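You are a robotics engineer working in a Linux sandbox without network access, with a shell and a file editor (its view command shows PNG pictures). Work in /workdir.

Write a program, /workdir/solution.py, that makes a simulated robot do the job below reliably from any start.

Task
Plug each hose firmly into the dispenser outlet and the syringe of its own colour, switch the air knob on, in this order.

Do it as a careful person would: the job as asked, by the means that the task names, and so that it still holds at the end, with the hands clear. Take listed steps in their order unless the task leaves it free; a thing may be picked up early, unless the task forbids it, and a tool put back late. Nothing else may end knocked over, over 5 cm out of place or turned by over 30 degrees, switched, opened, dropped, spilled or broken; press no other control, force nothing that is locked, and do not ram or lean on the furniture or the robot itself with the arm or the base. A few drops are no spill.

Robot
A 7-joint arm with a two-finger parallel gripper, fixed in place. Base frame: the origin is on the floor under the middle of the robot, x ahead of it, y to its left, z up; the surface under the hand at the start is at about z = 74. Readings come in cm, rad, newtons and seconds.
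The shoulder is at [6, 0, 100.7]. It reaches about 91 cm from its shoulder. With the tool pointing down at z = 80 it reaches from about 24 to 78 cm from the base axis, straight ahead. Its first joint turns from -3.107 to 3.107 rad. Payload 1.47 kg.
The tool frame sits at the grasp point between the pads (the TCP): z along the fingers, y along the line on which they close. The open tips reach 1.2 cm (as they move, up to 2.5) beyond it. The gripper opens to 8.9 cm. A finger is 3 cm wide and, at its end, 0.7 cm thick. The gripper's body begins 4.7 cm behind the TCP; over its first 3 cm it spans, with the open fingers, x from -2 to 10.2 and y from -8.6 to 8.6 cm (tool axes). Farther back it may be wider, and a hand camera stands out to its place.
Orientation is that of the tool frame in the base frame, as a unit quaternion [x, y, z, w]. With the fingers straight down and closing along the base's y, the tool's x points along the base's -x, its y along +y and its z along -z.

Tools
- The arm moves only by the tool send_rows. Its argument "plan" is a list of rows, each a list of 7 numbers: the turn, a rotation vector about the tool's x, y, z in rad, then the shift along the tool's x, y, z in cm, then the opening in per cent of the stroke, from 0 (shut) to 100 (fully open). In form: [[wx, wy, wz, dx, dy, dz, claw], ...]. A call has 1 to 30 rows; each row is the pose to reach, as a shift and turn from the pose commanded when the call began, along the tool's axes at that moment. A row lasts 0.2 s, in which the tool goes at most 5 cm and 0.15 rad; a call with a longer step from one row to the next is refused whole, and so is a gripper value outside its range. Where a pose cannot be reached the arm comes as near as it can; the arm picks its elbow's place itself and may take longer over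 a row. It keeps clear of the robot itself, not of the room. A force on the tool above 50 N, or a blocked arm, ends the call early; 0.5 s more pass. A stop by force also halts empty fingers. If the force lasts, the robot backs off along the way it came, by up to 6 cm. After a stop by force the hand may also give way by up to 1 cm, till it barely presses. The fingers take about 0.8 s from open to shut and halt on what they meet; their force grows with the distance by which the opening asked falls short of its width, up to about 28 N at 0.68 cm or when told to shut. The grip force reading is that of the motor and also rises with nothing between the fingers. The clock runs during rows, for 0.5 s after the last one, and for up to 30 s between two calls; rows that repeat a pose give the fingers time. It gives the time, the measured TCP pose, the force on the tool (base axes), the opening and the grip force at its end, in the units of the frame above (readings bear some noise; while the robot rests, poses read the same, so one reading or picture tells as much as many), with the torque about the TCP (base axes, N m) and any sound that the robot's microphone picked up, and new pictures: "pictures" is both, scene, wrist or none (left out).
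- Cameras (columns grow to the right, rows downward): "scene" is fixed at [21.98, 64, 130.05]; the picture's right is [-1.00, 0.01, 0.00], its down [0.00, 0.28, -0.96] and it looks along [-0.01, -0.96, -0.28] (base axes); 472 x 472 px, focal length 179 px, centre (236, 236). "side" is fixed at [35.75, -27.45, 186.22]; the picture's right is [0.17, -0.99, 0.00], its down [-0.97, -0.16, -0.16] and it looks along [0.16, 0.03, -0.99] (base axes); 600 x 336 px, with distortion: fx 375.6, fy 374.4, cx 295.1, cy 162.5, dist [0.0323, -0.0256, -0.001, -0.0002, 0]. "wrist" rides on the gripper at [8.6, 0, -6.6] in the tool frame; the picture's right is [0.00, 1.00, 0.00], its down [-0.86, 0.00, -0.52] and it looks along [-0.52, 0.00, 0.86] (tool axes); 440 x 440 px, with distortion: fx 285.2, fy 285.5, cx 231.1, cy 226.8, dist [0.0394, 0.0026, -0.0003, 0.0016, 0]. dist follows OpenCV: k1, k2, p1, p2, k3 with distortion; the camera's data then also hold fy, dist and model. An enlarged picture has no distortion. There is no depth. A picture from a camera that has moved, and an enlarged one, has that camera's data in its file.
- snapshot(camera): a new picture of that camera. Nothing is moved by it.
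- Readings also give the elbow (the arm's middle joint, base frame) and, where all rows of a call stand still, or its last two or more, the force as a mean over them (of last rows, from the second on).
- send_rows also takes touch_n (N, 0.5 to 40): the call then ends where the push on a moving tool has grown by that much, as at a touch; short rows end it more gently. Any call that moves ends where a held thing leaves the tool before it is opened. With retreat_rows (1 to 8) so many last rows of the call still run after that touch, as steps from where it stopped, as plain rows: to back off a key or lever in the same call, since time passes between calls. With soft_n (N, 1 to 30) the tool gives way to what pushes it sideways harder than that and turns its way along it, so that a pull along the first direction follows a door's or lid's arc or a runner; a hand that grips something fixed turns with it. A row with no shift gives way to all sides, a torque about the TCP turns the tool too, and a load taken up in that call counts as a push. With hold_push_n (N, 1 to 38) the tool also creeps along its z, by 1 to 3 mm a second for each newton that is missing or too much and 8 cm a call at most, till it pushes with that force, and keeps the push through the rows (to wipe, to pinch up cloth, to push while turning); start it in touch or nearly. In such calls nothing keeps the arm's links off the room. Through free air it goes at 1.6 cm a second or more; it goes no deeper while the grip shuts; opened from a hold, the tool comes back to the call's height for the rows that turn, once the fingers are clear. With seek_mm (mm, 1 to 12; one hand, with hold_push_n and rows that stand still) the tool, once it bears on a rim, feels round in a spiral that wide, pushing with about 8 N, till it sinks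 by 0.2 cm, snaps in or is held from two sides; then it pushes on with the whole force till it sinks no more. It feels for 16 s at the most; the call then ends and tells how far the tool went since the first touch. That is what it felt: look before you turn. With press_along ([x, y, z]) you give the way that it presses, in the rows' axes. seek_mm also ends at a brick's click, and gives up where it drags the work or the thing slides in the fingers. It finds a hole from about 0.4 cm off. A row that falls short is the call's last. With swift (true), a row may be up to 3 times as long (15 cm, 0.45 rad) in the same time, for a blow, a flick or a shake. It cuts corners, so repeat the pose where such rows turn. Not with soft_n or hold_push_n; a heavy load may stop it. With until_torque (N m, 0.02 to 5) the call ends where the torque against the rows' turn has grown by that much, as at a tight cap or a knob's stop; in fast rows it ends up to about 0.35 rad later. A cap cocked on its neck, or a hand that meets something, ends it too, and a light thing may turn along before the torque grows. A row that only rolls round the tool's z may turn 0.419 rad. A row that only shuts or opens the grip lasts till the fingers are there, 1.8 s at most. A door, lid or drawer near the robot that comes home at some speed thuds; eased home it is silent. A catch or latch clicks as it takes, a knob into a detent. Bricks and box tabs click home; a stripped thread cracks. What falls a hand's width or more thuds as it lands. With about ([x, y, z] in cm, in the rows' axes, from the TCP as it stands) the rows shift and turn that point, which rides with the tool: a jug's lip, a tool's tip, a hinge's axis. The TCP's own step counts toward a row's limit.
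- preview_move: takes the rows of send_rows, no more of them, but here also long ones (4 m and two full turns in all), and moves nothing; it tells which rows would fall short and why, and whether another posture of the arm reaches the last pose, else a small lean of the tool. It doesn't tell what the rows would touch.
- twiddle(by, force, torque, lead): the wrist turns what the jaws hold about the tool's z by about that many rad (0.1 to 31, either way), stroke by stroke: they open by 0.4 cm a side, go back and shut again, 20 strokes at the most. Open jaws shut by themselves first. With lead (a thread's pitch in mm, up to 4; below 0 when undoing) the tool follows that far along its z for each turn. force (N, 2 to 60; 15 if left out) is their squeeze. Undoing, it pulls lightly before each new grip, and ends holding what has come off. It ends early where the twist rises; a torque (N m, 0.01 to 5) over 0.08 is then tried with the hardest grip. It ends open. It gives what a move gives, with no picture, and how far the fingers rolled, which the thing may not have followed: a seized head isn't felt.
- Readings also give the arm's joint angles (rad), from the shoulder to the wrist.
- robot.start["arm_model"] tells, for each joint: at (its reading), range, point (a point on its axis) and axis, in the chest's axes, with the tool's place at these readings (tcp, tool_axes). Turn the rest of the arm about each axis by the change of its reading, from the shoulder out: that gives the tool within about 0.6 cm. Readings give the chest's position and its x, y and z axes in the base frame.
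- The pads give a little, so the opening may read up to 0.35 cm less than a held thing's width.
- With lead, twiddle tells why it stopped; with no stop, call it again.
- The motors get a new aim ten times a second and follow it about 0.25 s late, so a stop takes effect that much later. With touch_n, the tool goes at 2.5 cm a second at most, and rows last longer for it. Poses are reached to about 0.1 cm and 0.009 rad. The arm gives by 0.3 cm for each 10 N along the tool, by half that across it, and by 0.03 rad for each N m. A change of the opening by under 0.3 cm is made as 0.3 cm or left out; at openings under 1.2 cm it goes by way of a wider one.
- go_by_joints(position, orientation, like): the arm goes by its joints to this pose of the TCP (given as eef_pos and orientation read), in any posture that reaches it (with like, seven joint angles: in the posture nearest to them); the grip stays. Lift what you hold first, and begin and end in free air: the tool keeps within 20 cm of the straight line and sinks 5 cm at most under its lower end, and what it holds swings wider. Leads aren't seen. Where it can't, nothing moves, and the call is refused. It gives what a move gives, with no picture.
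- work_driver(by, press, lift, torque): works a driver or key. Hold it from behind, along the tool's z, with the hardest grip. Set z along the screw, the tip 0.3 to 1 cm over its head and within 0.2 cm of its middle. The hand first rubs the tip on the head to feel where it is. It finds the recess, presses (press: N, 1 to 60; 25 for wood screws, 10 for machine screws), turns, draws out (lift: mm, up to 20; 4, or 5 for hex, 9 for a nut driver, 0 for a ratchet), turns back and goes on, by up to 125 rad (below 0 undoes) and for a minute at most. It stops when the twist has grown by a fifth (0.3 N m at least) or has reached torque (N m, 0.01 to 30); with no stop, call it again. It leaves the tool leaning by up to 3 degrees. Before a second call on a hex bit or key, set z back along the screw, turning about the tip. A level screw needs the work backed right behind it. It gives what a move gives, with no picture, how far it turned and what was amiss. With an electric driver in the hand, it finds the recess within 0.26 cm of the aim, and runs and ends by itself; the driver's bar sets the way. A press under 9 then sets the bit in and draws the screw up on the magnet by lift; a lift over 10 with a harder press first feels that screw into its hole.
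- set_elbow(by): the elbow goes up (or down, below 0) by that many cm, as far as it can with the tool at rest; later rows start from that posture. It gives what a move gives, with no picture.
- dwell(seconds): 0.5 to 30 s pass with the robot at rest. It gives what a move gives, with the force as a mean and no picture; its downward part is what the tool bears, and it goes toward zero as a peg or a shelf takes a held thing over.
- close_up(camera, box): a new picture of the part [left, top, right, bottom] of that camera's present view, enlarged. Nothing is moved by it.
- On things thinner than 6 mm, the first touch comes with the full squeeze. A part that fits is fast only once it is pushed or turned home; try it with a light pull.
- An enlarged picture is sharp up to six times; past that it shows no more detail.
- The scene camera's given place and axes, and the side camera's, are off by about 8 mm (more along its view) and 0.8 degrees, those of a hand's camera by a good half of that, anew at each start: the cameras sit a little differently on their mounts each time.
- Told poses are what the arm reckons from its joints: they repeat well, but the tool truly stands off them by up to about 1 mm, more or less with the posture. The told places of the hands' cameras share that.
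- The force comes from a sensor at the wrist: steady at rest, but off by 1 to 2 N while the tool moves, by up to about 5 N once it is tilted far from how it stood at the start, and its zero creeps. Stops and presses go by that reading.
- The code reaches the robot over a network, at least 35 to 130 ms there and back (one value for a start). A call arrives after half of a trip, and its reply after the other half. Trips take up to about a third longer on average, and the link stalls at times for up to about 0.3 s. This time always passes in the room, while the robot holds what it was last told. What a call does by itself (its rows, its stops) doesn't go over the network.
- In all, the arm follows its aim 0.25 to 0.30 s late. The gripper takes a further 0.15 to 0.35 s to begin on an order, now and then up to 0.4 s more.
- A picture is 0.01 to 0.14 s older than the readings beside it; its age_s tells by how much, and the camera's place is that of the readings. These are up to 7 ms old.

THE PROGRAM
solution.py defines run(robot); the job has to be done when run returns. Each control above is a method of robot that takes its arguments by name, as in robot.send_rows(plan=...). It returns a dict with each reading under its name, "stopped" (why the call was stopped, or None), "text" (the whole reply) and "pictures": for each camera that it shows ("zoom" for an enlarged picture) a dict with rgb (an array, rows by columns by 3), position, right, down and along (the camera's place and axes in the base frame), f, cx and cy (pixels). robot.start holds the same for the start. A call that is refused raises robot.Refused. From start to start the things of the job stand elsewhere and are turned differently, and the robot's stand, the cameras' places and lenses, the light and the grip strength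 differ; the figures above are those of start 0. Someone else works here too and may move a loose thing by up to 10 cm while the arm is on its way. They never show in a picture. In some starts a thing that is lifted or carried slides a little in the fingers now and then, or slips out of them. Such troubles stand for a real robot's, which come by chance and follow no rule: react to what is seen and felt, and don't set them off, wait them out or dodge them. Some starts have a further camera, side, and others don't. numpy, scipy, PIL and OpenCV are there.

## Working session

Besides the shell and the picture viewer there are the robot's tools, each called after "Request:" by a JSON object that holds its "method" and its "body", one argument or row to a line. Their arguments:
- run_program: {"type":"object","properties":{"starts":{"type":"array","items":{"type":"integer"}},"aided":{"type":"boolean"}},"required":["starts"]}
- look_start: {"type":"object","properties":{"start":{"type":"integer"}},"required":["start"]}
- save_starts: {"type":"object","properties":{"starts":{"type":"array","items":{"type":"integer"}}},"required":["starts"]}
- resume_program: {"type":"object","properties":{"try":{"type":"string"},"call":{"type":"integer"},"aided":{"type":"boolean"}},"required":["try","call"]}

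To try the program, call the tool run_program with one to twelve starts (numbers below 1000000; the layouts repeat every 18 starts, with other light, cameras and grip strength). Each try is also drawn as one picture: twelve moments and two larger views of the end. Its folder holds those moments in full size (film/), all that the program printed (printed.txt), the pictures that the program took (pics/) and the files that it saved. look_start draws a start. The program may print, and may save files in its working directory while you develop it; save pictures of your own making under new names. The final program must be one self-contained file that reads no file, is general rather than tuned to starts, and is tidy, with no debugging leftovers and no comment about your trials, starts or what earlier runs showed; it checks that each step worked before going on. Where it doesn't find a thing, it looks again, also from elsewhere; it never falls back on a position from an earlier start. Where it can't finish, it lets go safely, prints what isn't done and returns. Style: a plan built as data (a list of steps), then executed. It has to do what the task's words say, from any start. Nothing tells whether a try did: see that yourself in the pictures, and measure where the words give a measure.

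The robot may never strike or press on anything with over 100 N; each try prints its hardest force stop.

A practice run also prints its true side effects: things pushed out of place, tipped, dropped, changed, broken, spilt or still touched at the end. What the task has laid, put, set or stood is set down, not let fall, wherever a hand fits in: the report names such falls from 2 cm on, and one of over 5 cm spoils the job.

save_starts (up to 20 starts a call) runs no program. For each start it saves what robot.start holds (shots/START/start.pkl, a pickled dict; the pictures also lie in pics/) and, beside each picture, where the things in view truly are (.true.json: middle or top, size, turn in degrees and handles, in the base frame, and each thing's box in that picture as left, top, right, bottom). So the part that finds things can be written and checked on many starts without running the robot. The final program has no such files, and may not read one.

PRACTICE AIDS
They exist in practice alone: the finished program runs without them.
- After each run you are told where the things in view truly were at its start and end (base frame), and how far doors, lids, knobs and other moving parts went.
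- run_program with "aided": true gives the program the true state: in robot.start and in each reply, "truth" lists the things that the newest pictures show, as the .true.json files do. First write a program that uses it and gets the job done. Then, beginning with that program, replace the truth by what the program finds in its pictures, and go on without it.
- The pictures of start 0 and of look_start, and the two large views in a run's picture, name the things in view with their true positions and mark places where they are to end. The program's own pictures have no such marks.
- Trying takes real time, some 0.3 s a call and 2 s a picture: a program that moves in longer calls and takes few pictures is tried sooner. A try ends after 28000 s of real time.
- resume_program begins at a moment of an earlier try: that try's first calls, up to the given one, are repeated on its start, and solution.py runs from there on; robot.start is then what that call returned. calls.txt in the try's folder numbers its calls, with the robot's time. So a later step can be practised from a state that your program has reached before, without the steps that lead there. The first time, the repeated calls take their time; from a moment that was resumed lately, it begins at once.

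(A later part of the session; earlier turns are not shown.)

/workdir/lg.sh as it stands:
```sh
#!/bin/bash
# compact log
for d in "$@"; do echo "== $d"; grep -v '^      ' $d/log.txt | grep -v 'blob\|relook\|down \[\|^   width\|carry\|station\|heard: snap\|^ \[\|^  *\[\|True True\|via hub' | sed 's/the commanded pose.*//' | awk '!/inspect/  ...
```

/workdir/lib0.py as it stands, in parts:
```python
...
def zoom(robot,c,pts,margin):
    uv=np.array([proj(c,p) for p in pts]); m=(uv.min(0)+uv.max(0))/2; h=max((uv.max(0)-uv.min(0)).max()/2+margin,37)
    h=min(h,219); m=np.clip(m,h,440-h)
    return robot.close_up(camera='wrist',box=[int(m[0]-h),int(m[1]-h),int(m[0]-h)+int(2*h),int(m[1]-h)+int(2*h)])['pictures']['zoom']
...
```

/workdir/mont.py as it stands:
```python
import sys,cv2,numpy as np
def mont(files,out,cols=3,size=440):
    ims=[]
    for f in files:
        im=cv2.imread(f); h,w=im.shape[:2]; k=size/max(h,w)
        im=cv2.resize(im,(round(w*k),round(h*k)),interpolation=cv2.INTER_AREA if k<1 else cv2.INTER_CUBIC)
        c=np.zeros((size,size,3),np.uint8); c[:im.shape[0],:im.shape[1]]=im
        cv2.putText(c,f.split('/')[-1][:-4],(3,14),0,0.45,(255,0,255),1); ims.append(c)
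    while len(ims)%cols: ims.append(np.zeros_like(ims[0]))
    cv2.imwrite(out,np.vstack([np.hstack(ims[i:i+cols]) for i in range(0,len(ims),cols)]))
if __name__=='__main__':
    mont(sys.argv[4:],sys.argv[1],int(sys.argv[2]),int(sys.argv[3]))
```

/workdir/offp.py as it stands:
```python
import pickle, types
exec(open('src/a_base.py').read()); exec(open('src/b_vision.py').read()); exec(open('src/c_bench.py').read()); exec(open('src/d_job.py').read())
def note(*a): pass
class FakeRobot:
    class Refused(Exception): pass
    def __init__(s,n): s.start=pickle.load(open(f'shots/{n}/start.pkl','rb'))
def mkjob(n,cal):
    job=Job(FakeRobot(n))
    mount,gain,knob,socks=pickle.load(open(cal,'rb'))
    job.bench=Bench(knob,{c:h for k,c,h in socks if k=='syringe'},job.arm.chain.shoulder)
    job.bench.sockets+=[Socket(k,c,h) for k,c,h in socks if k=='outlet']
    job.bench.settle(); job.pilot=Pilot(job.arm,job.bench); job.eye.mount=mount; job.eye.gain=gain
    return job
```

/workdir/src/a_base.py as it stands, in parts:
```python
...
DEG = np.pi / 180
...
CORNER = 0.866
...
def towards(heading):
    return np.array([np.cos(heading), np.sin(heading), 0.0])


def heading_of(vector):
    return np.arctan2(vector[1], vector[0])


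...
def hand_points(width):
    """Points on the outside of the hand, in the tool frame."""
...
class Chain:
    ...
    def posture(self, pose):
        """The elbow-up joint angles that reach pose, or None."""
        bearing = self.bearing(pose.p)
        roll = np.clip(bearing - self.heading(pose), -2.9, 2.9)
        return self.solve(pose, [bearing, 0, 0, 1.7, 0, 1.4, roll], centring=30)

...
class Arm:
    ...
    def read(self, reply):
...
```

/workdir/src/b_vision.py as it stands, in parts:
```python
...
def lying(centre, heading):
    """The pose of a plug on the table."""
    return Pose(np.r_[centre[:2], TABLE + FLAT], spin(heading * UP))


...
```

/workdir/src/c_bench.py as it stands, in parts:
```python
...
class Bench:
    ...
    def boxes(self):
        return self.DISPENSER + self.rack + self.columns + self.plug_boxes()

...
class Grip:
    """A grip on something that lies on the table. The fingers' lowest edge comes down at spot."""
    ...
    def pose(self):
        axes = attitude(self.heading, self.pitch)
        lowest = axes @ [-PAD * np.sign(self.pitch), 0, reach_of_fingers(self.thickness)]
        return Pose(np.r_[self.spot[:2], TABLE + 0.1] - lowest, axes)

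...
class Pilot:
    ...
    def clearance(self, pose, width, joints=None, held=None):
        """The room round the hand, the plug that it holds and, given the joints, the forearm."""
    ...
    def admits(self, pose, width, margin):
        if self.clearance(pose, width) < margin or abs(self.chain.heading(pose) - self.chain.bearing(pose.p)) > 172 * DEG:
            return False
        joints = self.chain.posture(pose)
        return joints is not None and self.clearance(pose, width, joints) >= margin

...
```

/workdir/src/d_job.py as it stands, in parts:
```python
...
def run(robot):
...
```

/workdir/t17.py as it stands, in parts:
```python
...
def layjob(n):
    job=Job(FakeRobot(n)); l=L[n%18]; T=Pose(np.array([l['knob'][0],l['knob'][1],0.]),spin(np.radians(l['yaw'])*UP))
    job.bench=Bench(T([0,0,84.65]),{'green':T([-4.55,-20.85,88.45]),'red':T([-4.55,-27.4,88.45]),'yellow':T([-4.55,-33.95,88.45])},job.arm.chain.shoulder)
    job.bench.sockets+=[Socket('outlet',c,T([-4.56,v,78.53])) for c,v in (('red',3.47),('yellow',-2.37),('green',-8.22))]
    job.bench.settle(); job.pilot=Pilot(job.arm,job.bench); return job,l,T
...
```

```bash
cd /workdir; ./lg.sh runs/017_*
```

```text
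== runs/017_start15
   no view -170 -35 23
adjust [4 4 4 2 2 2] [-0.92 -0.4   0.6 ] [-0.17 -0.14 -0.1 ] miss [0.01 0.01]
adjust [4 4 4 2 2 2] [-0.92 -0.4   0.6 ] [-0.17 -0.14 -0.1 ] miss [0.01 0.01]
holes 44.91247467334811 [39.46 44.83 84.61] 
62.2 free syringe red [ -7.98 -47.05  74.76] -87 False True
   shift [ -8.54 -43.    74.23] 109 0 0.45 [-4.56  1.5   0.  ]
   ! 76.0 stopped in row 9: the force on the tool changed by as much as was asked; 
96.0 free outlet green [-5.79  6.28 74.8 ] 79 False True
   shift [-9.14 -6.02 74.23] 51 40 0.45 [-14.46  -2.89   0.  ]
   ! 107.2 stopped in row 9: the force on the tool changed by as much as was asked; 
128.6 free outlet green [-13.43  -0.48  74.77] 32 False False
   shift [-12.84  -0.1   74.77] 212 -15 1.732 [ 0.7  -2.64  0.  ]
189.4 insert green outlet (0, 0) home
236.5 insert yellow outlet (0, 0) home
283.6 insert red outlet (0, 0) home
292.6 free syringe green [-17.73 -33.6   74.76] -88 False False
   shift [-17.57 -18.06  74.22] 78 25 0.45 [-6.03  3.    0.  ]
   ! 302.1 stopped in row 9: the force on the tool changed by as much as was asked; 
   ! 311.2 stopped in row 6: the force on the tool changed by as much as was asked; 
319.7 free syringe green [-21.23 -30.08  74.73] -74 False False
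   shift [-21.43 -29.41  74.73] -74 -15 1.732 [-2.08 -1.48  0.  ]
387.6 insert green syringe (0, 0) stiff
   ferrule 0.68
411.8 behind green syringe home
468.3 insert red syringe (0, 0) home
526.0 insert yellow syringe (0, 0) home
   gap red syringe [0.19 0.01 0.  ] 0.99
   gap yellow syringe [0.14 0.03 0.03] 0.99
   gap green syringe [ 0.18  0.07 -0.01] 1.0
   gap red outlet [ 0.1  -0.04  0.01] 1.0
   gap yellow outlet [ 0.12 -0.05  0.01] 1.0
   gap green outlet [ 0.09 -0.   -0.  ] 1.0
   knob width 3.16 [-1.67  0.44  0.53] 89.97270462393446
   turned [-0.33, -0.04, 0.45] [-2.5  2.2  0.4] None
   left -0.33541221115779385
== runs/017_start17
   no view -170 -35 23
adjust [5 5 5 2 2 2] [0.04 0.05 0.76] [-0.02  0.01 -0.2 ] miss [0.01 0.03]
adjust [5 5 5 2 2 2] [0.04 0.05 0.76] [-0.02  0.01 -0.2 ] miss [0.01 0.03]
holes 45.08107165796878 [42.9  48.49 84.65] 
58.5 free syringe green [ -5.92 -40.91  74.76] -86 False True
   shift [-10.95  -9.43  74.23] 239 -15 0.45 [-12.66   2.96   0.  ]
   ! 69.8 stopped in row 9: the force on the tool changed by as much as was asked; 
91.1 free syringe green [ -9.82 -35.39  74.77] -72 False False
   shift [-16.03 -24.79  74.23] 278 -15 0.45 [-7.58  2.59  0.  ]
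   ! 101.4 stopped in row 8: the force on the tool changed by as much as was asked; 
119.4 free syringe green [-14.02 -29.36  74.74] -42 False False
   shift [-18.53 -26.64  74.23] -17 0 0.45 [-5.08  6.    0.  ]
   ! 128.4 stopped in row 9: the force on the tool changed by as much as was asked; 
148.5 free outlet green [-11.65   6.88  74.76] 48 False False
   shift [-11.65   6.88  74.76] 228 -15 1.732 [-6.36 -1.3   0.  ]
212.8 insert green outlet (0, 0) home
262.4 insert yellow outlet (0, 0) home
310.4 insert red outlet (0, 0) home
319.3 free syringe green [-19.19 -23.38  74.74] -19 False True
   shift [-19.19 -23.38  74.74] -19 0 1.732 [-2.92  0.    0.  ]
387.4 insert green syringe (0, 0) stiff
   ferrule 0.6
405.8 behind green syringe home
462.6 insert red syringe (0, 0) home
515.4 insert yellow syringe (0, 0) home
   gap red syringe [ 0.2   0.02 -0.  ] 1.0
   gap yellow syringe [0.07 0.07 0.06] 0.99
   gap green syringe [ 0.16  0.06 -0.01] 1.0
   gap red outlet [0.13 0.01 0.03] 0.99
   gap yellow outlet [ 0.17 -0.01  0.  ] 0.99
   gap green outlet [ 0.2  0.  -0. ] 1.0
   knob width 3.16 [-1.27  0.19  0.73] 90.34420707707675
   turned [-0.28, 0.06, 0.52] [-1.4 -1.8  1.3] None
   left 0.014982311255853576
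== runs/017_start6
   no view 0 5 30
   no view 130 0 24
adjust [3 3 3 3 3 3] [-0.36 -0.25  0.29] [ 0.23 -0.52 -0.11] miss [0.01 0.03]
adjust [3 3 3 3 3 3] [-0.36 -0.25  0.29] [ 0.23 -0.52 -0.11] miss [0.01 0.03]
holes 44.6268803425057 [53.56 44.97 84.67] 
60.6 free syringe green [-18.1  -39.52  74.76] -82 False False
   shift [-20.14 -33.33  74.23] 290 0 0.45 [4.04 1.5  0.  ]
   ! 71.5 stopped in row 9: the force on the tool changed by as much as was asked; 
   mishap the fingers came down on something
80.7 free syringe green [-17.72 -39.68  74.76] -86 False False
   shift [-19.67 -33.07  74.23] 110 0 0.45 [3.57 1.5  0.  ]
   ! 90.6 stopped in row 8: the force on the tool changed by as much as was asked; 
   ! 98.0 stopped in row 6: the force on the tool changed by as much as was asked; 
107.1 free syringe red [ -4.67 -46.86  74.74] -80 False True
   shift [-10.87 -22.72  74.22] 309 40 0.45 [-12.73   2.91   0.  ]
   ! 118.6 stopped in row 8: the force on the tool changed by as much as was asked; 
   ! 129.6 stopped in row 6: the force on the tool changed by as much as was asked; 
139.3 free syringe red [ -8.52 -40.04  74.74] -58 False True
   shift [-11.25 -36.6   74.22] -38 25 0.45 [-3.35 -3.    0.  ]
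   ! 151.9 stopped in row 9: the force on the tool changed by as much as was asked; 
   ! 159.2 stopped in row 5: the force on the tool changed by as much as was asked; 
168.4 free syringe yellow [-17.22 -50.5   74.75] -79 False True
   shift [-17.25 -50.3   74.75] -79 40 1.732 [2.66 0.   0.  ]
   inspect [ 0.28  0.   -0.  ] [ 0.01 -0.04  0.01] 0.887 1.48 tip [0.28 0.   0.  ]
   inspect [ 0.31 -0.12 -0.31] [27.82 24.85  2.22] 0.899 1.48 tip [ 0.1   0.19 -1.2 ]
   inspect [ 0.21 -0.07 -0.48] [20.79 24.01  0.17] 0.909 1.48 tip [ 0.02  0.1  -1.37]
   inspect [-0.05  0.03 -0.88] [-21.54  22.56   0.56] 0.928 1.48 tip [-0.22 -0.11 -1.72]
242.4 insert green outlet (0, 0) stiff
   ferrule 0.0
254.2 behind green outlet rim
   gap green outlet [ 0.64  0.69 -0.1 ] 0.14
   gap green outlet [-0.95  1.37 -0.12] 0.71
   gap green outlet [ 1.95 -0.03  0.02] 0.0
   ferrule 0.0
289.2 behind green outlet rim
   gap green outlet [ 0.52  0.84 -0.05] 0.19
   gap green outlet [-0.77  1.35 -0.15] 0.67
   gap green outlet [1.99 0.02 0.02] 0.0
325.4 free outlet green [-6.67 -5.91 74.77] -15 False True
   shift [-7.54 -5.68 74.77] -15 52 1.732 [-5.33 -3.98  0.  ]
389.2 insert green outlet (0, 0) home
437.0 insert yellow outlet (0, 0) home
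445.4 free outlet red [-12.93   0.82  74.74] 57 False True
   shift [-13.42   0.06  74.74] 57 52 1.732 [-2.3   2.85  0.  ]
512.4 insert red outlet (0, 0) home
523.2 free syringe green [-14.41 -36.65  74.72] -79 False False
   shift [-21.84 -12.53  74.22] 309 -15 0.45 [-1.76  2.87  0.  ]
   ! 533.2 stopped in row 8: the force on the tool changed by as much as was asked; 
551.0 free syringe green [-14.91 -33.63  74.73] -75 False False
   shift [-22.4  -10.32  74.22] 127 0 0.45 [-1.2   2.86  0.  ]
   ! 561.3 stopped in row 8: the force on the tool changed by as much as was asked; 
   ! 568.3 stopped in row 6: the force on the tool changed by as much as was asked; 
578.8 free syringe green [-15.7  -30.63  74.73] -71 False False
   shift [-16.33  -4.09  74.23] 311 0 0.45 [-7.27  3.    0.  ]
   ! 588.6 stopped in row 9: the force on the tool changed by as much as was asked; 
   ! 593.3 stopped in row 6: the force on the tool changed by as much as was asked; 
   mishap the move was stopped: stopped in row 6: the force on the tool changed by as much as was asked; 
604.1 free syringe green [-15.7  -30.61  74.73] -71 False False
   shift [-23.61  -6.82  74.22] 299 -15 0.45 [0.01 2.85 0.  ]
   ! 613.5 stopped in row 8: the force on the tool changed by as much as was asked; 
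   mishap the fingers did not get a clean hold
625.4 free syringe green [-15.63 -30.62  74.72] -70 False False
   shift [-23.99  -4.97  74.23] 92 0 0.45 [0.39 2.85 0.  ]
   ! 634.4 stopped in row 8: the force on the tool changed by as much as was asked; 
649.7 free syringe green [-16.24 -28.15  74.75] -69 False False
   shift [-23.31  -2.7   74.22] 280 40 0.45 [-0.29  2.89  0.  ]
   ! 661.4 stopped in row 8: the force on the tool changed by as much as was asked; 
671.3 FAILED plug the first syringe the green plug could not be laid free
   inspect [-0.07  0.02 -0.  ] [0.   0.08 0.02] 0.934 1.67 tip [-0.07  0.02 -0.  ]
724.9 insert red syringe (0, 0) home
779.9 insert yellow syringe (0, 0) stiff
   ferrule 0.76
803.5 behind yellow syringe home
   gap red syringe [0.16 0.1  0.03] 0.99
   gap yellow syringe [0.08 0.09 0.03] 0.99
   gap green syringe [ 1.52  0.05 -0.05] 0.0
   gap green syringe [ 1.53  0.   -0.04] 0.0
   gap green syringe [ 1.15 -0.05 -0.03] 0.0
   gap red outlet [ 0.12  0.01 -0.  ] 1.0
   gap yellow outlet [ 0.14 -0.03 -0.  ] 1.0
   gap green outlet [0.16 0.04 0.  ] 1.0
890.7 insert green syringe (0, 0) home
   gap red syringe [0.13 0.11 0.04] 0.99
   gap yellow syringe [0.09 0.09 0.03] 0.99
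   gap green syringe [0.18 0.14 0.05] 0.99
   gap red outlet [ 0.12  0.02 -0.  ] 0.99
   gap yellow outlet [ 0.15 -0.03 -0.  ] 1.0
   gap green outlet [ 0.19  0.02 -0.01] 1.0
   knob width 3.15 [-1.07 -0.26  0.02] 90.08256383919141
   turned [-0.06, -0.08, 0.58] [-0.2 -0.5  0.3] None
   left -0.3608205947120362
== runs/017_start7
   no view 0 5 30
   no view 130 0 24
adjust [2 2 2 3 3 3] [-0.14  0.75  0.42] [-0.62 -0.07  0.07] miss [0.01 0.02]
adjust [2 2 2 3 3 3] [-0.14  0.75  0.42] [-0.62 -0.07  0.07] miss [0.01 0.02]
holes 89.87967936531956 [11.12 64.66 84.69] 
56.1 free syringe green [ -4.54 -48.83  74.76] -85 False True
   shift [ -5.44 -44.09  74.23] -245 -15 0.45 [-7.69 -0.    0.  ]
   ! 66.8 stopped in row 9: the force on the tool changed by as much as was asked; 
84.4 free syringe red [  1.17 -40.75  74.76] -79 False False
84.4 FAILED lay the plug for the second syringe free the red hose cannot be reached
93.4 free outlet green [-9.19 -0.62 74.75] -265 False True
   shift [-10.63 -19.51  74.23] 57 40 0.45 [-12.99  -2.99   0.  ]
   ! 104.4 stopped in row 9: the force on the tool changed by as much as was asked; 
   ! 115.6 stopped in row 6: the force on the tool changed by as much as was asked; 
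   ! 150.4 stopped in row 3: the held thing left the tool; 
150.4 MISHAP the push was stopped: stopped in row 3: the held thing left the tool; 
158.8 free outlet green [-7.45 -7.37 74.75] 39 False False
   shift [-10.06 -10.05  74.23] -131 0 0.45 [-4.56  0.    0.  ]
   ! 169.5 stopped in row 9: the force on the tool changed by as much as was asked; 
229.8 insert green outlet (0, 0) home
238.3 free outlet yellow [-22.58  38.51  74.75] -175 False False
   shift [-22.29  34.36  74.22] 163 0 0.45 [ 3.17 -4.5   0.  ]
   refused it found no way there; nothing moved
   ! 252.6 stopped in row 8: the force on the tool changed by as much as was asked; 
   mishap the fingers came down on something
305.3 insert yellow outlet (0, 0) home
313.7 free outlet red [-7.44  6.9  74.76] -260 False True
   shift [-5.34 29.88 74.22] -13 0 0.45 [-18.29   2.99   0.  ]
   refused it found no way there; nothing moved
   ! 323.7 stopped in row 5: the force on the tool changed by as much as was asked; 
   mishap the fingers came down on something
332.3 free outlet red [-7.43  6.9  74.76] -260 False True
   shift [-5.19 29.87 74.22] -190 0 0.45 [-18.44   2.98   0.  ]
   refused it found no way there; nothing moved
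   ! 345.6 stopped in row 4: the force on the tool changed by as much as was asked; 
   mishap the fingers came down on something
355.9 free outlet red [-7.43  6.9  74.76] -260 False True
   shift [-5.06 29.83 74.22] -9 0 0.45 [-18.56   2.98   0.  ]
   refused it found no way there; nothing moved
   ! 365.6 stopped in row 5: the force on the tool changed by as much as was asked; 
   mishap the fingers came down on something
374.4 free outlet red [-7.45  6.91 74.76] -259 False True
   shift [-4.61 29.81 74.22] -177 0 0.45 [-19.01   2.98   0.  ]
   refused it found no way there; nothing moved
   ! 389.1 stopped in row 5: the force on the tool changed by as much as was asked; 
   mishap the fingers came down on something
399.4 free outlet red [-7.42  6.91 74.76] -260 False True
   shift [-5.25 35.09 74.22] 22 0 0.45 [-18.37   2.99   0.  ]
   refused it found no way there; nothing moved
   ! 410.1 stopped in row 5: the force on the tool changed by as much as was asked; 
   mishap the fingers came down on something
419.2 free outlet red [-7.44  6.91 74.76] -260 False True
   shift [-4.38 29.85 74.22] 4 0 0.45 [-19.24   2.97   0.  ]
   refused it found no way there; nothing moved
   ! 429.3 stopped in row 4: the force on the tool changed by as much as was asked; 
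   mishap the fingers came down on something
432.2 FAILED plug the third outlet the red plug could not be laid free
487.1 insert green syringe (0, 0) stiff
   ferrule 0.64
507.2 behind green syringe home
517.1 free syringe red [  1.17 -40.77  74.75] -79 False False
517.1 FAILED plug the second syringe the red hose cannot be reached
572.3 insert yellow syringe (0, 0) home
   gap red syringe [0.37 0.17 0.15] 0.0
   gap red syringe [ 0.06  0.15 -0.09] 0.0
   gap red syringe [ 1.04 -0.05 -0.03] 0.0
   gap yellow syringe [0.51 0.   0.03] 0.99
   gap green syringe [0.4  0.16 0.01] 0.99
   gap red outlet [ 0.11 -0.04 -0.05] 0.14
   gap red outlet [ 0.14 -0.04 -0.03] 0.01
   gap red outlet [-0.08 -0.01 -0.  ] 0.12
   gap yellow outlet [ 0.21 -0.02  0.03] 0.99
   gap green outlet [0.17 0.02 0.  ] 0.99
632.2 free outlet red [-7.42  6.91 74.76] -260 False True
   shift [-4.48 29.82 74.22] 3 0 0.45 [-19.15   2.97   0.  ]
   refused it found no way there; nothing moved
   ! 642.1 stopped in row 5: the force on the tool changed by as much as was asked; 
   mishap the fingers came down on something
651.6 free outlet red [-7.45  6.9  74.75] -260 False True
   shift [-5.13 29.87 74.22] -192 0 0.45 [-18.49   2.98   0.  ]
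   refused it found no way there; nothing moved
   ! 665.1 stopped in row 4: the force on the tool changed by as much as was asked; 
   mishap the fingers came down on something
675.1 free outlet red [-7.45  6.9  74.76] -260 False True
   shift [-4.5  29.82 74.22] 1 0 0.45 [-19.12   2.97   0.  ]
   refused it found no way there; nothing moved
   ! 685.3 stopped in row 5: the force on the tool changed by as much as was asked; 
   mishap the fingers came down on something
694.2 free outlet red [-7.43  6.93 74.76] -260 False True
   shift [-4.46 29.8  74.22] 3 0 0.45 [-19.17   2.97   0.  ]
   refused it found no way there; nothing moved
   ! 704.1 stopped in row 4: the force on the tool changed by as much as was asked; 
   mishap the fingers came down on something
713.4 free outlet red [-7.46  6.89 74.76] -260 False True
   shift [-4.53 29.82 74.22] 0 0 0.45 [-19.09   2.98   0.  ]
   refused it found no way there; nothing moved
   ! 723.9 stopped in row 4: the force on the tool changed by as much as was asked; 
   mishap the fingers came down on something
733.2 free outlet red [-7.43  6.9  74.76] -260 False True
   shift [-4.49 29.78 74.22] 0 0 0.45 [-19.13   2.97   0.  ]
   refused it found no way there; nothing moved
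   ! 743.2 stopped in row 5: the force on the tool changed by as much as was asked; 
   mishap the fingers came down on something
746.1 FAILED check all plugs the red plug could not be laid free
747.8 FAILED switch the air on the air stays off, for no plug is home in the red syringe, red outlet
```

```bash
cd /workdir && cat > pat.py <<'EOF'
import sys,glob,json,subprocess,re
# pat.py run cols size t1 t2 ... : pictures taken nearest to these times
d=sys.argv[1]; calls=[l.split() for l in open(d+'/calls.txt') if re.match(r'\d+ ',l)]
ts=[float(c[1]) for c in calls if c[3]=='close_up']; fs=sorted(glob.glob(d+'/pics/*zoom.png'))
assert len(ts)==len(fs),(len(ts),len(fs))
sel=[fs[min(range(len(ts)),key=lambda i:abs(ts[i]-float(t)))] for t in sys.argv[4:]]
print(sel); subprocess.run(['python','mont.py','m.png',sys.argv[2],sys.argv[3],*sel])
EOF
python pat.py runs/017_start7 3 620 56.1 84.4 93.4 158.8 238.3 313.7; grep -A3 '^holes' runs/017_start7/log.txt; grep -B22 '150.4 MISHAP' runs/017_start7/log.txt | cut -c1-150;  grep -B34 '242.4 insert' runs/017_start6/log.txt | cut -c1-150
```

```text
['runs/017_start7/pics/047_zoom.png', 'runs/017_start7/pics/066_zoom.png', 'runs/017_start7/pics/076_zoom.png', 'runs/017_start7/pics/121_zoom.png', 'runs/017_start7/pics/180_zoom.png', 'runs/017_start7/pics/232_zoom.png']
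holes 89.87967936531956 [11.12 64.66 84.69] 
 [[ -4.62  -4.62  -4.62  -4.71  -4.7   -4.71]
 [-27.44 -33.89 -20.96   3.44  -2.4   -8.25]
 [ 88.71  88.74  88.68  78.45  78.43  78.43]]
    blob red [51.87 65.75 74.76] 11 overlap 0.95 [0.54 0.  ]
84.4 free syringe red [  1.17 -40.75  74.76] -79 False False
84.4 FAILED lay the plug for the second syringe free the red hose cannot be reached
    blob yellow [48.5  40.64 74.75] 0 overlap 0.93 [0.37 0.  ]
91.0 free syringe yellow [-23.94 -37.43  74.75] -90 True True
    blob green [11.72 55.47 74.75] -175 overlap 0.92 [0.47 0.  ]
93.4 free outlet green [-9.19 -0.62 74.75] -265 False True
   shift [-10.63 -19.51  74.23] 57 40 0.45 [-12.99  -2.99   0.  ]
   ! 104.4 stopped in row 9: the force on the tool changed by as much as was asked; the commanded pose now lies on the row's line, as far along as the
   down [ 0.06  0.08 -0.06] [-0.6  1.3  1.1]
   width 0.29
   ! 115.6 stopped in row 6: the force on the tool changed by as much as was asked; the commanded pose now lies on the row's line, as far along as the
    blob green [16.79 51.77 74.74] 146 overlap 0.94 [0.46 0.  ]
125.4 free outlet green [-12.88  -5.71  74.74] 56 True True
    blob green [16.77 51.87 74.71] 147 overlap 0.97 [0.37 0.  ]
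   relook [-0.03  0.1  -0.02] 0.9989072900832124 [([16.8, 51.9, 74.7], 57.0), ([59.3, 53.1, 74.7], -65.0)] [16.77 51.87 74.71] 57.009418298304496
   down [0.04 0.03 0.05] [0.  0.6 0.3]
   width 1.68
   inspect [ 0.05 -0.03 -0.  ] [ 0.   -0.02  0.03] 0.988 1.68 tip [ 0.05 -0.03  0.  ]
   carry 0 [array([-13.33,  -6.63,  79.5 ]), array([-16.6 ,  -8.25,  83.63]), array([-10.6 ,  -8.25,  80.63])]
   inspect [-0.01 -0.02 -0.  ] [ 0.   -0.03  0.04] 0.984 1.68 tip [-0.01 -0.02  0.  ]
   ! 150.4 stopped in row 3: the held thing left the tool; the commanded pose is now the measured one []
150.4 MISHAP the push was stopped: stopped in row 3: the held thing left the tool; the commanded pose is now the measured one
   shift [-17.25 -50.3   74.75] -79 40 1.732 [2.66 0.   0.  ]
   down [-0.01 -0.03  0.1 ] [-0.2  0.   0.1]
   width 1.67
    blob yellow [78.65 -1.24 74.74] -33 overlap 0.95 [0.46 0.  ]
    blob yellow [38.28 26.67 74.75] 143 overlap 0.99 [0.55 0.  ]
195.9 free syringe yellow [-14.61 -50.51  74.74] -78 True True
    blob green [32.91 35.88 74.76] 138 overlap 0.92 [0.46 0.  ]
198.4 free outlet green [-21.08   8.04  74.76] 93 True True
    blob green [32.94 35.73 74.63] 137 overlap 0.96 [0.38 0.  ]
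   relook [ 0.02 -0.16 -0.13] 0.9898086046622523 [([32.9, 35.7, 74.7], 48.0), ([70.4, 7.4, 74.7], -130.0)] [32.94 35.73 74.63] 47.03580166755776
   down [-0.03  0.05  0.  ] [ 0.1 -0.3 -0.1]
   width 1.73
   inspect [-0.   -0.02 -0.  ] [-0.   -0.05  0.03] 0.983 1.73 tip [-0.   -0.01  0.  ]
   carry 0 [array([-21.11,   6.88,  79.5 ]), array([-16.44,  -8.21,  83.7 ]), array([-10.44,  -8.21,  80.7 ])]
   inspect [ 0.28  0.   -0.  ] [ 0.01 -0.04  0.01] 0.887 1.48 tip [0.28 0.   0.  ]
   inspect [ 0.05  0.08 -0.57] [30.36 -8.2  -1.35] 0.978 1.48 tip [ 0.03 -0.06 -0.28]
   inspect [ 0.11  0.07 -0.45] [ 30.35 -13.03   0.23] 0.977 1.48 tip [ 0.05 -0.05  0.04]
   inspect [ 0.31 -0.12 -0.31] [27.82 24.85  2.22] 0.899 1.48 tip [ 0.1   0.19 -1.2 ]
   inspect [-0.01  0.06 -0.7 ] [30.65 -8.29 -0.65] 0.986 1.48 tip [-0.03 -0.05 -0.4 ]
   inspect [ 0.    0.03 -0.69] [ 30.63 -10.13   1.58] 0.988 1.48 tip [-0.03 -0.02 -0.29]
   inspect [ 0.21 -0.07 -0.48] [20.79 24.01  0.17] 0.909 1.48 tip [ 0.02  0.1  -1.37]
   inspect [-0.06 -0.04 -0.82] [-27.89  -5.93   0.49] 0.99 1.48 tip [-0.07  0.04 -0.6 ]
   inspect [-0.03 -0.01 -0.77] [-27.55  -8.5   -1.61] 0.991 1.48 tip [-0.06  0.01 -0.43]
   inspect [-0.05  0.03 -0.88] [-21.54  22.56   0.56] 0.928 1.48 tip [-0.22 -0.11 -1.72]
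      touch [-2.65  0.28  1.15] [ 0.08 -0.07 -0.05]
      5 [-2.81 -1.02 -0.9 ] [ 0.16 -0.05  0.04] 1.48
      10 [-8.93  0.1  -0.01] [ 0.26 -0.01  0.04] 1.48
      14 [-12.26   0.32  -0.67] [ 0.28 -0.05  0.14] 1.48
      18 [-17.83  -0.22   0.32] [ 0.33 -0.04  0.24] 1.48
      22 [-21.31   0.26   0.94] [ 0.36 -0.03  0.27] 1.48
      25 [-25.09  -0.3    1.6 ] [ 0.45 -0.01  0.48] 1.48
      28 [-21.09   0.54   7.28] [ 1.24 -0.01  1.69] 1.48
      4 [-4.92 -0.89  1.86] [ 1.23 -0.    1.67] 1.48
      0 [-1.87  1.17  1.84] [ 1.09 -0.04  1.63] 1.48
242.4 insert green outlet (0, 0) stiff
```

View /workdir/m.png

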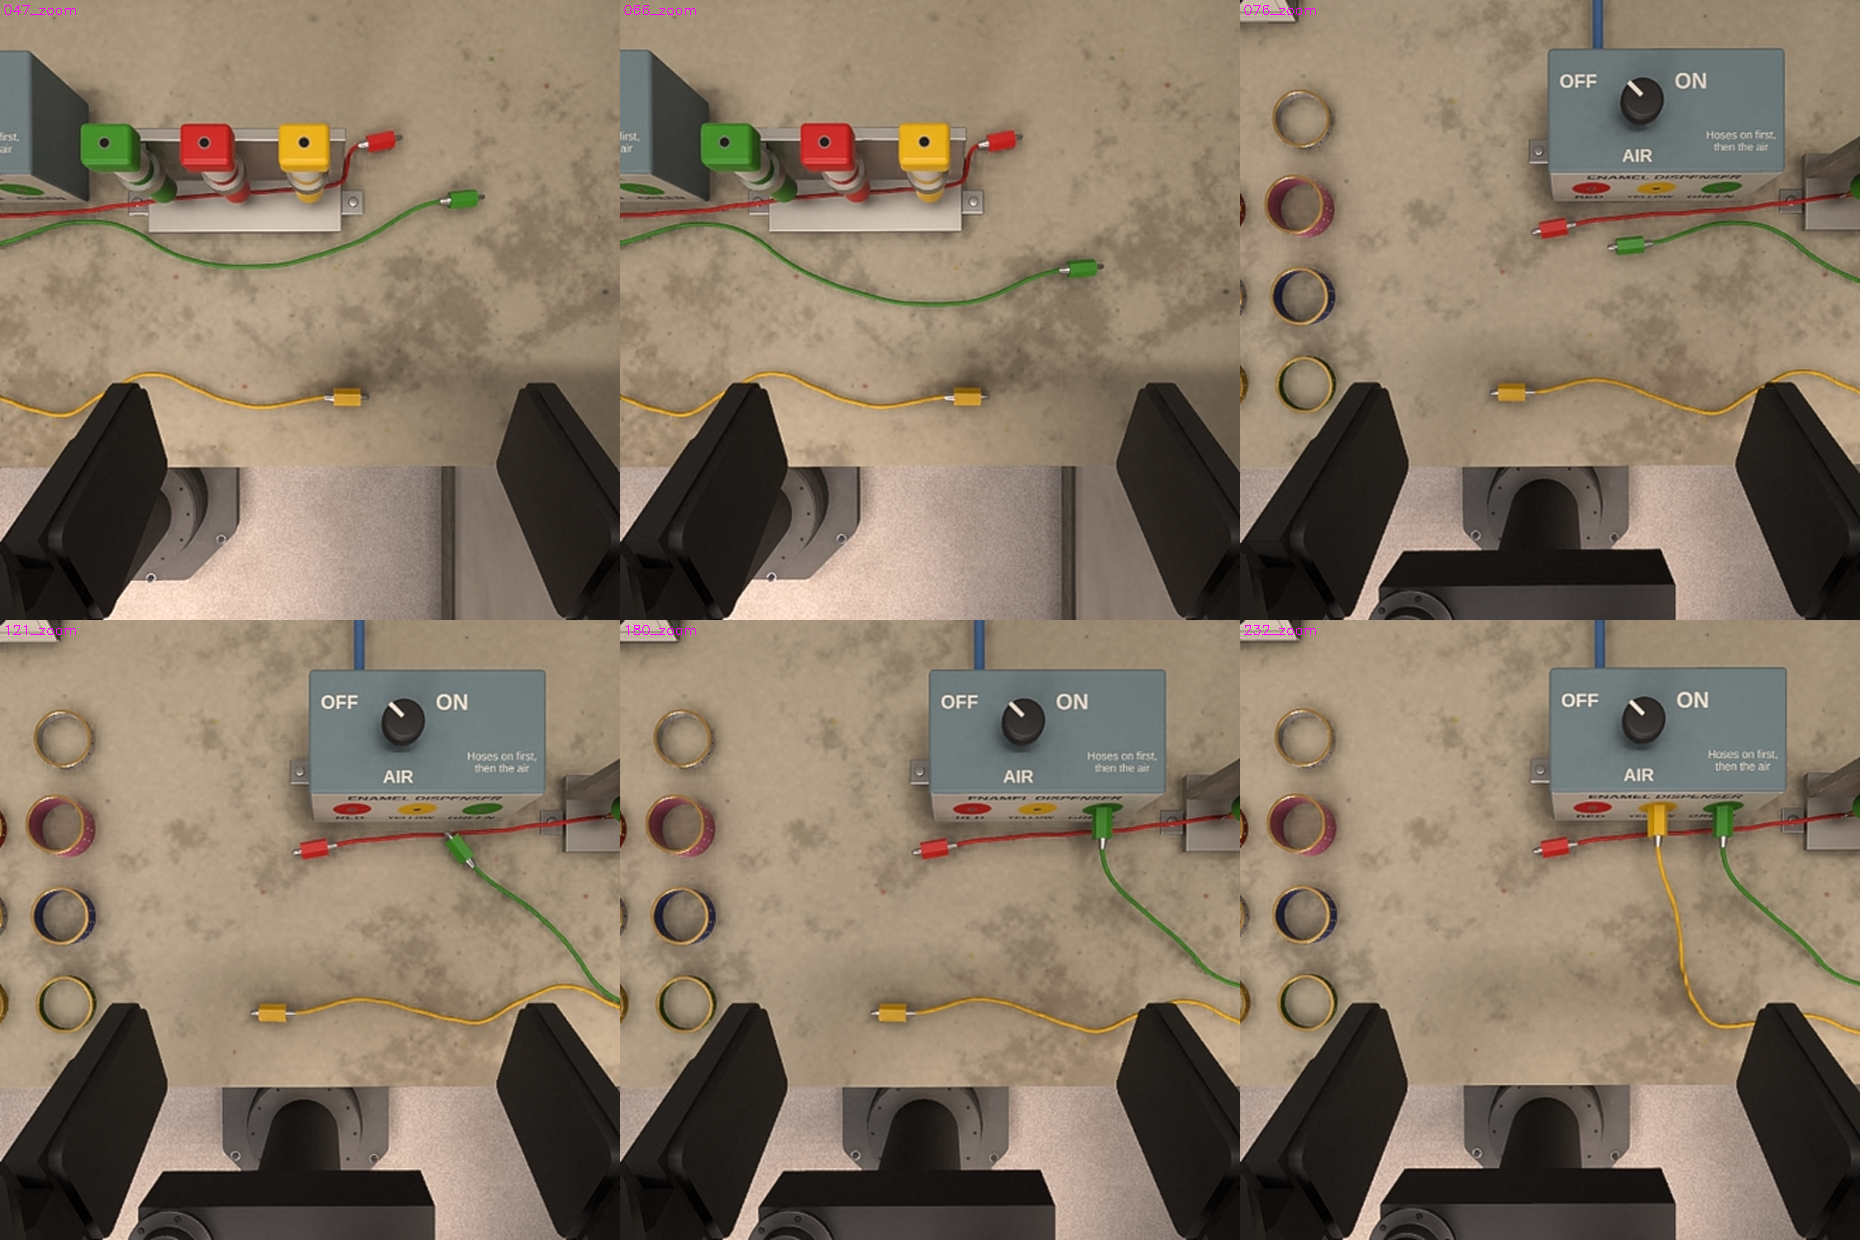

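```bash
cd /workdir && grep -B3 '238.3 free' runs/017_start7/log.txt | cut -c1-150; python pat.py runs/017_start6 4 470 60.6 107.1 139.3 168.4 523.2 578.8 649.7 222 && cp m.png m1.png && python pat.py runs/017_start17 4 470 58.5 91.1 119.4 148.5 && cp m.png m2.png && python -c "
import cv2,numpy as np
cv2.imwrite('m.png',np.vstack([cv2.imread('m1.png'),cv2.imread('m2.png')]))"; ls runs/017_start6/hand*
```

```text
229.8 insert green outlet (0, 0) home
    blob yellow [-27.44  42.16  74.75] -85 overlap 0.84 [0. 0.]
    blob yellow [ 0.01 41.1  74.75] 179 overlap 0.94 [0.4 0. ]
238.3 free outlet yellow [-22.58  38.51  74.75] -175 False False
['runs/017_start6/pics/051_zoom.png', 'runs/017_start6/pics/084_zoom.png', 'runs/017_start6/pics/104_zoom.png', 'runs/017_start6/pics/123_zoom.png', 'runs/017_start6/pics/365_zoom.png', 'runs/017_start6/pics/401_zoom.png', 'runs/017_start6/pics/447_zoom.png', 'runs/017_start6/pics/155_zoom.png']
['runs/017_start17/pics/046_zoom.png', 'runs/017_start17/pics/066_zoom.png', 'runs/017_start17/pics/085_zoom.png', 'runs/017_start17/pics/107_zoom.png']
runs/017_start6/hand_0210.pkl
runs/017_start6/hand_0216.pkl
runs/017_start6/hand_0364.pkl
runs/017_start6/hand_0367.pkl
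runs/017_start6/hand_0409.pkl
runs/017_start6/hand_0416.pkl
runs/017_start6/hand_0483.pkl
runs/017_start6/hand_0489.pkl
runs/017_start6/hand_0694.pkl
runs/017_start6/hand_0702.pkl
runs/017_start6/hand_0748.pkl
runs/017_start6/hand_0758.pkl
runs/017_start6/hand_0857.pkl
runs/017_start6/hand_0866.pkl
```

View /workdir/m.png

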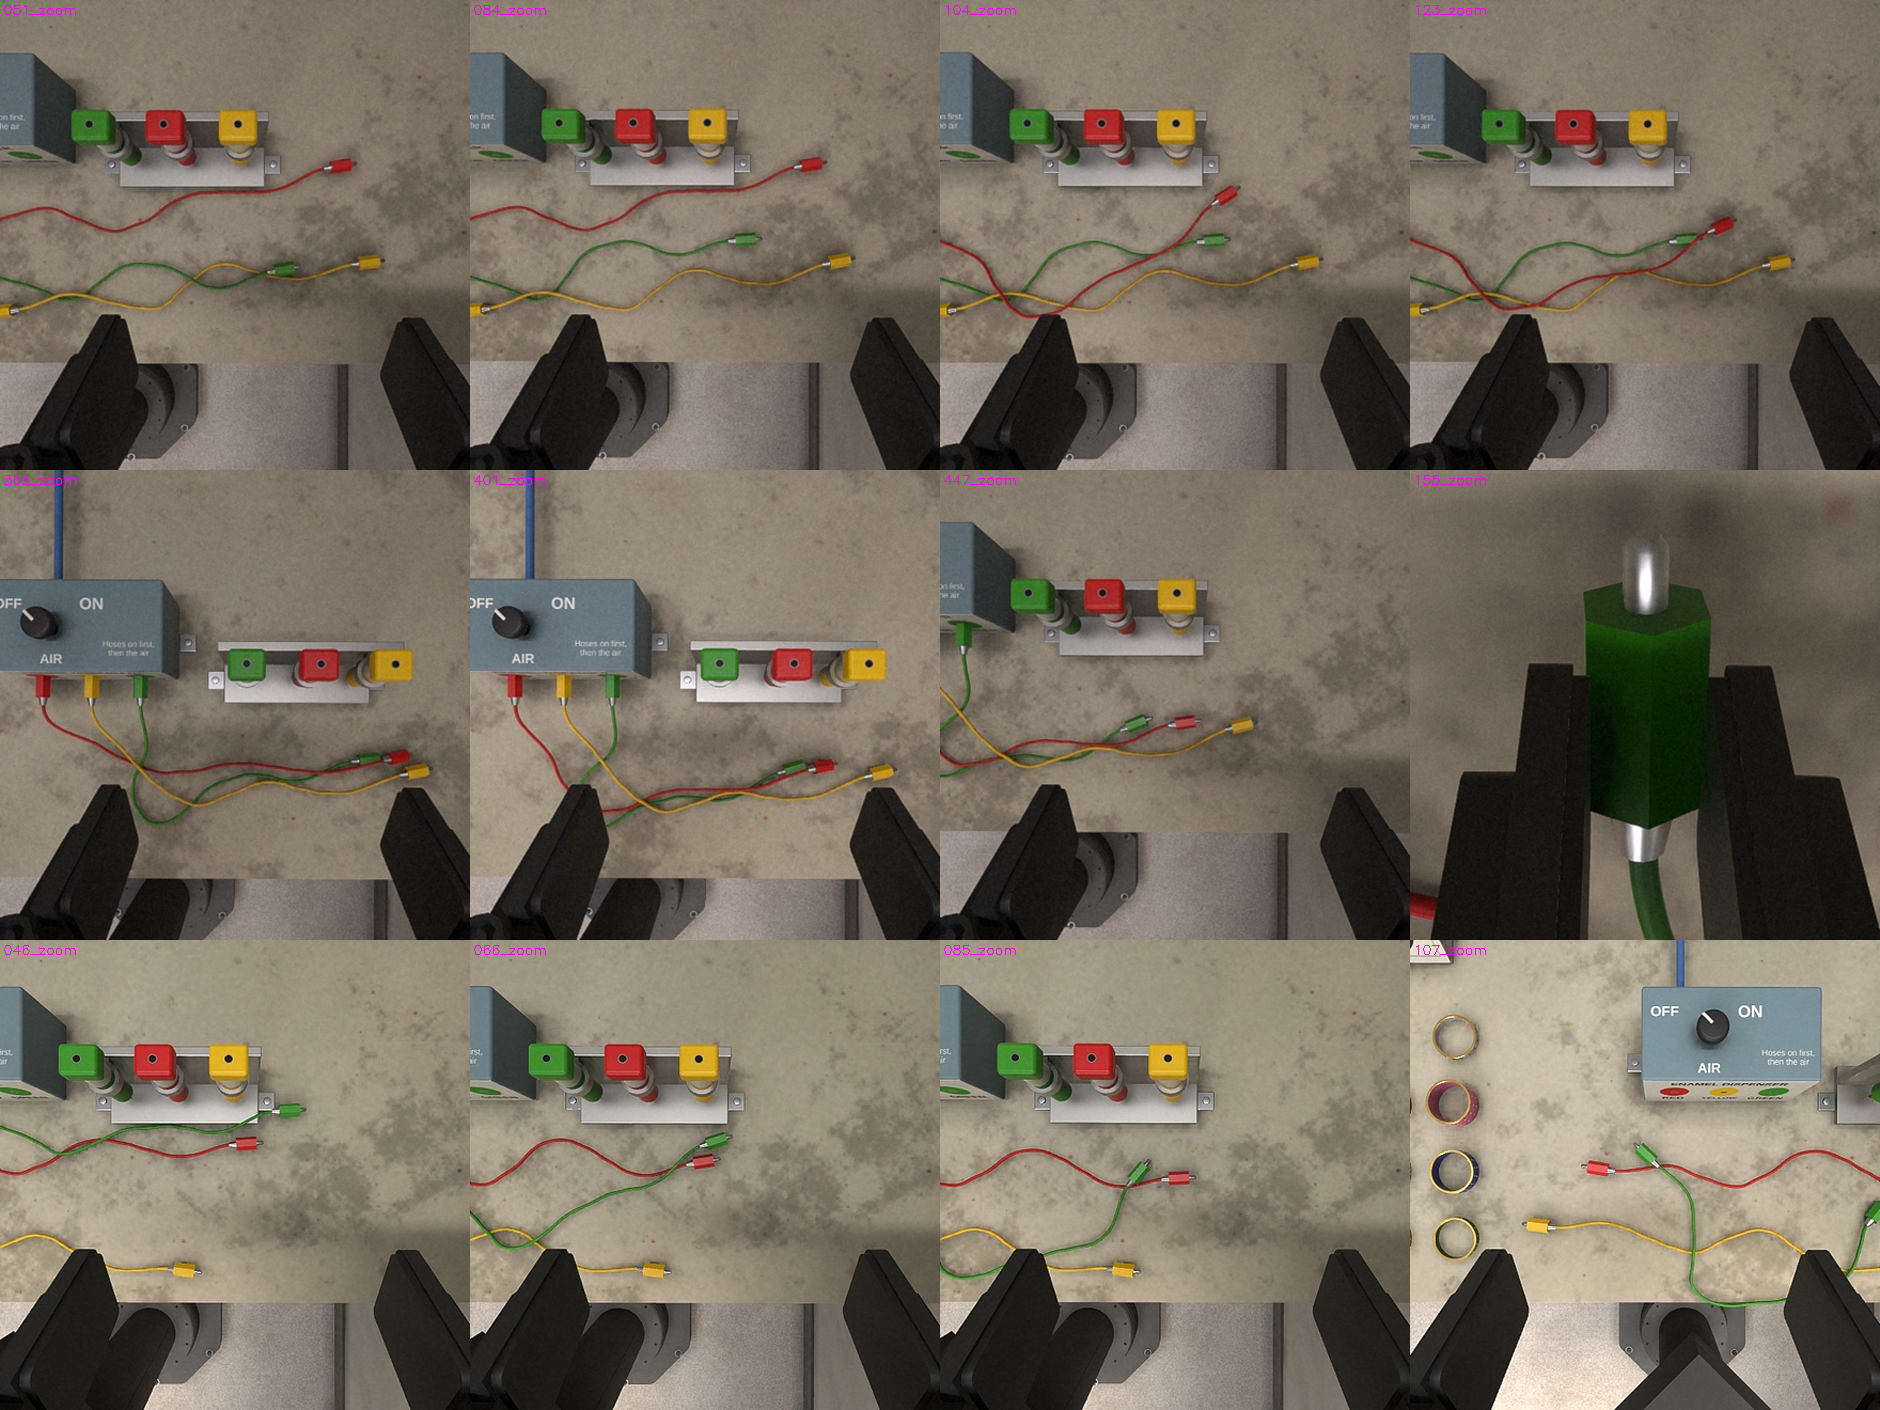

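```bash
cd /workdir && cat > t18.py <<'EOF'
__name__='x'
exec(open('t17.py').read())
job,l,T=layjob(7); b=job.bench
for p,h in (((-7.35,6.9),100),((1.2,-40.8),-79),((-6.2,6.6),95),((-5.7,6.4),80),((-5.5,9.5),90)):
    plug=lying(T([*p,0]),b.heading+h*DEG); H=heading_of(plug.R[:,0]); res=[]
    for flip,pitch,ahead,skew,op in itertools.product((0,180),(-30,-15,0,25,40,52,60),(-0.7,0,0.7,1.2),(-20,0,20),(2.4,2.7)):
        if skew and op<2.7: continue
        spot=plug.p+ahead*towards(H)
        g=Grip(spot,H+(flip+skew)*DEG,pitch*DEG,2*CORNER,op); pose=g.pose()
        gap=b.gap(pose(hand_points(op)),b.boxes())
        if gap>0.1: res.append((round(gap,2),flip,pitch,ahead,skew,op,job.pilot.admits(pose,op,0.1),job.pilot.chain.posture(pose) is not None,round(job.pilot.clearance(pose,op),2)))
    print(p,len(res),sum(r[6] for r in res)); 
    for r in sorted(res,key=lambda r:(-r[6],-r[0]))[:10]: print('   ',r)
EOF
python t18.py
```

```text
(-7.35, 6.9) 11 4Traceback (most recent call last):
  File "/workdir/t18.py", line 13, in <module>
    for r in sorted(res,key=lambda r:(-r[6],-r[0]))[:10]: print('   ',r)
             ~~~~~~^^^^^^^^^^^^^^^^^^^^^^^^^^^^^^^^
  File "/workdir/t18.py", line 13, in <lambda>
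    for r in sorted(res,key=lambda r:(-r[6],-r[0]))[:10]: print('   ',r)
                                      ^^^^^
TypeError: The numpy boolean negative, the `-` operator, is not supported, use the `~` operator or the logical_not function instead.
```

```bash
cd /workdir && sed -i 's/(-r\[6\],-r\[0\])/(-int(r[6]),-r[0])/; s/print(.   .,r)/print("   ",[float(x) for x in r])/' t18.py && python t18.py
```

```text
(-7.35, 6.9) 11 4
    [0.37, 180.0, 52.0, 1.2, 0.0, 2.7, 1.0, 1.0, 0.37]
    [0.35, 180.0, 52.0, 1.2, 0.0, 2.4, 1.0, 1.0, 0.35]
    [0.22, 180.0, 52.0, 1.2, 20.0, 2.7, 1.0, 1.0, 0.22]
    [0.14, 180.0, 52.0, 0.7, 20.0, 2.7, 1.0, 1.0, 0.14]
    [0.78, 180.0, 60.0, 1.2, 0.0, 2.4, 0.0, 1.0, 0.03]
    [0.63, 180.0, 60.0, 1.2, 0.0, 2.7, 0.0, 1.0, 0.03]
    [0.47, 180.0, 60.0, 1.2, 20.0, 2.7, 0.0, 1.0, 0.03]
    [0.36, 180.0, 60.0, 0.7, 0.0, 2.7, 0.0, 1.0, 0.03]
    [0.33, 180.0, 60.0, 0.7, 0.0, 2.4, 0.0, 1.0, 0.03]
    [0.31, 180.0, 60.0, 0.7, 20.0, 2.7, 0.0, 1.0, 0.03]
(1.2, -40.8) 107 0
    [3.92, 180.0, 60.0, 1.2, 20.0, 2.7, 0.0, 0.0, -5.18]
    [3.54, 180.0, 60.0, 0.7, 20.0, 2.7, 0.0, 0.0, -4.69]
    [3.51, 180.0, 60.0, 1.2, 0.0, 2.4, 0.0, 0.0, -7.38]
    [3.5, 180.0, 52.0, 1.2, 20.0, 2.7, 0.0, 0.0, -3.34]
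    [3.45, 180.0, 60.0, 1.2, 0.0, 2.7, 0.0, 0.0, -7.38]
    [3.21, 180.0, 60.0, 1.2, -20.0, 2.7, 0.0, 0.0, -7.41]
    [3.18, 180.0, 52.0, 1.2, 0.0, 2.4, 0.0, 0.0, -5.28]
    [3.13, 180.0, 60.0, 0.7, 0.0, 2.4, 0.0, 0.0, -6.89]
    [3.12, 180.0, 52.0, 0.7, 20.0, 2.7, 0.0, 0.0, -2.85]
    [3.11, 180.0, 52.0, 1.2, 0.0, 2.7, 0.0, 0.0, -5.28]
(-6.2, 6.6) 0 0
(-5.7, 6.4) 0 0
(-5.5, 9.5) 47 35
    [1.79, 180.0, 52.0, 1.2, 20.0, 2.7, 1.0, 1.0, 1.76]
    [1.41, 180.0, 40.0, 1.2, 20.0, 2.7, 1.0, 1.0, 1.41]
    [1.34, 180.0, 52.0, 0.7, 20.0, 2.7, 1.0, 1.0, 1.34]
    [1.27, 180.0, 52.0, 1.2, 0.0, 2.7, 1.0, 1.0, 1.27]
    [1.26, 180.0, 52.0, 1.2, 0.0, 2.4, 1.0, 1.0, 1.26]
    [1.16, 0.0, 0.0, 1.2, 20.0, 2.7, 1.0, 1.0, 1.16]
    [1.13, 0.0, -30.0, 1.2, 20.0, 2.7, 1.0, 1.0, 0.4]
    [1.01, 180.0, 25.0, 1.2, 20.0, 2.7, 1.0, 1.0, 1.01]
    [0.91, 180.0, 40.0, 0.7, 20.0, 2.7, 1.0, 1.0, 0.91]
    [0.9, 0.0, 0.0, 1.2, 0.0, 2.4, 1.0, 1.0, 0.9]
```

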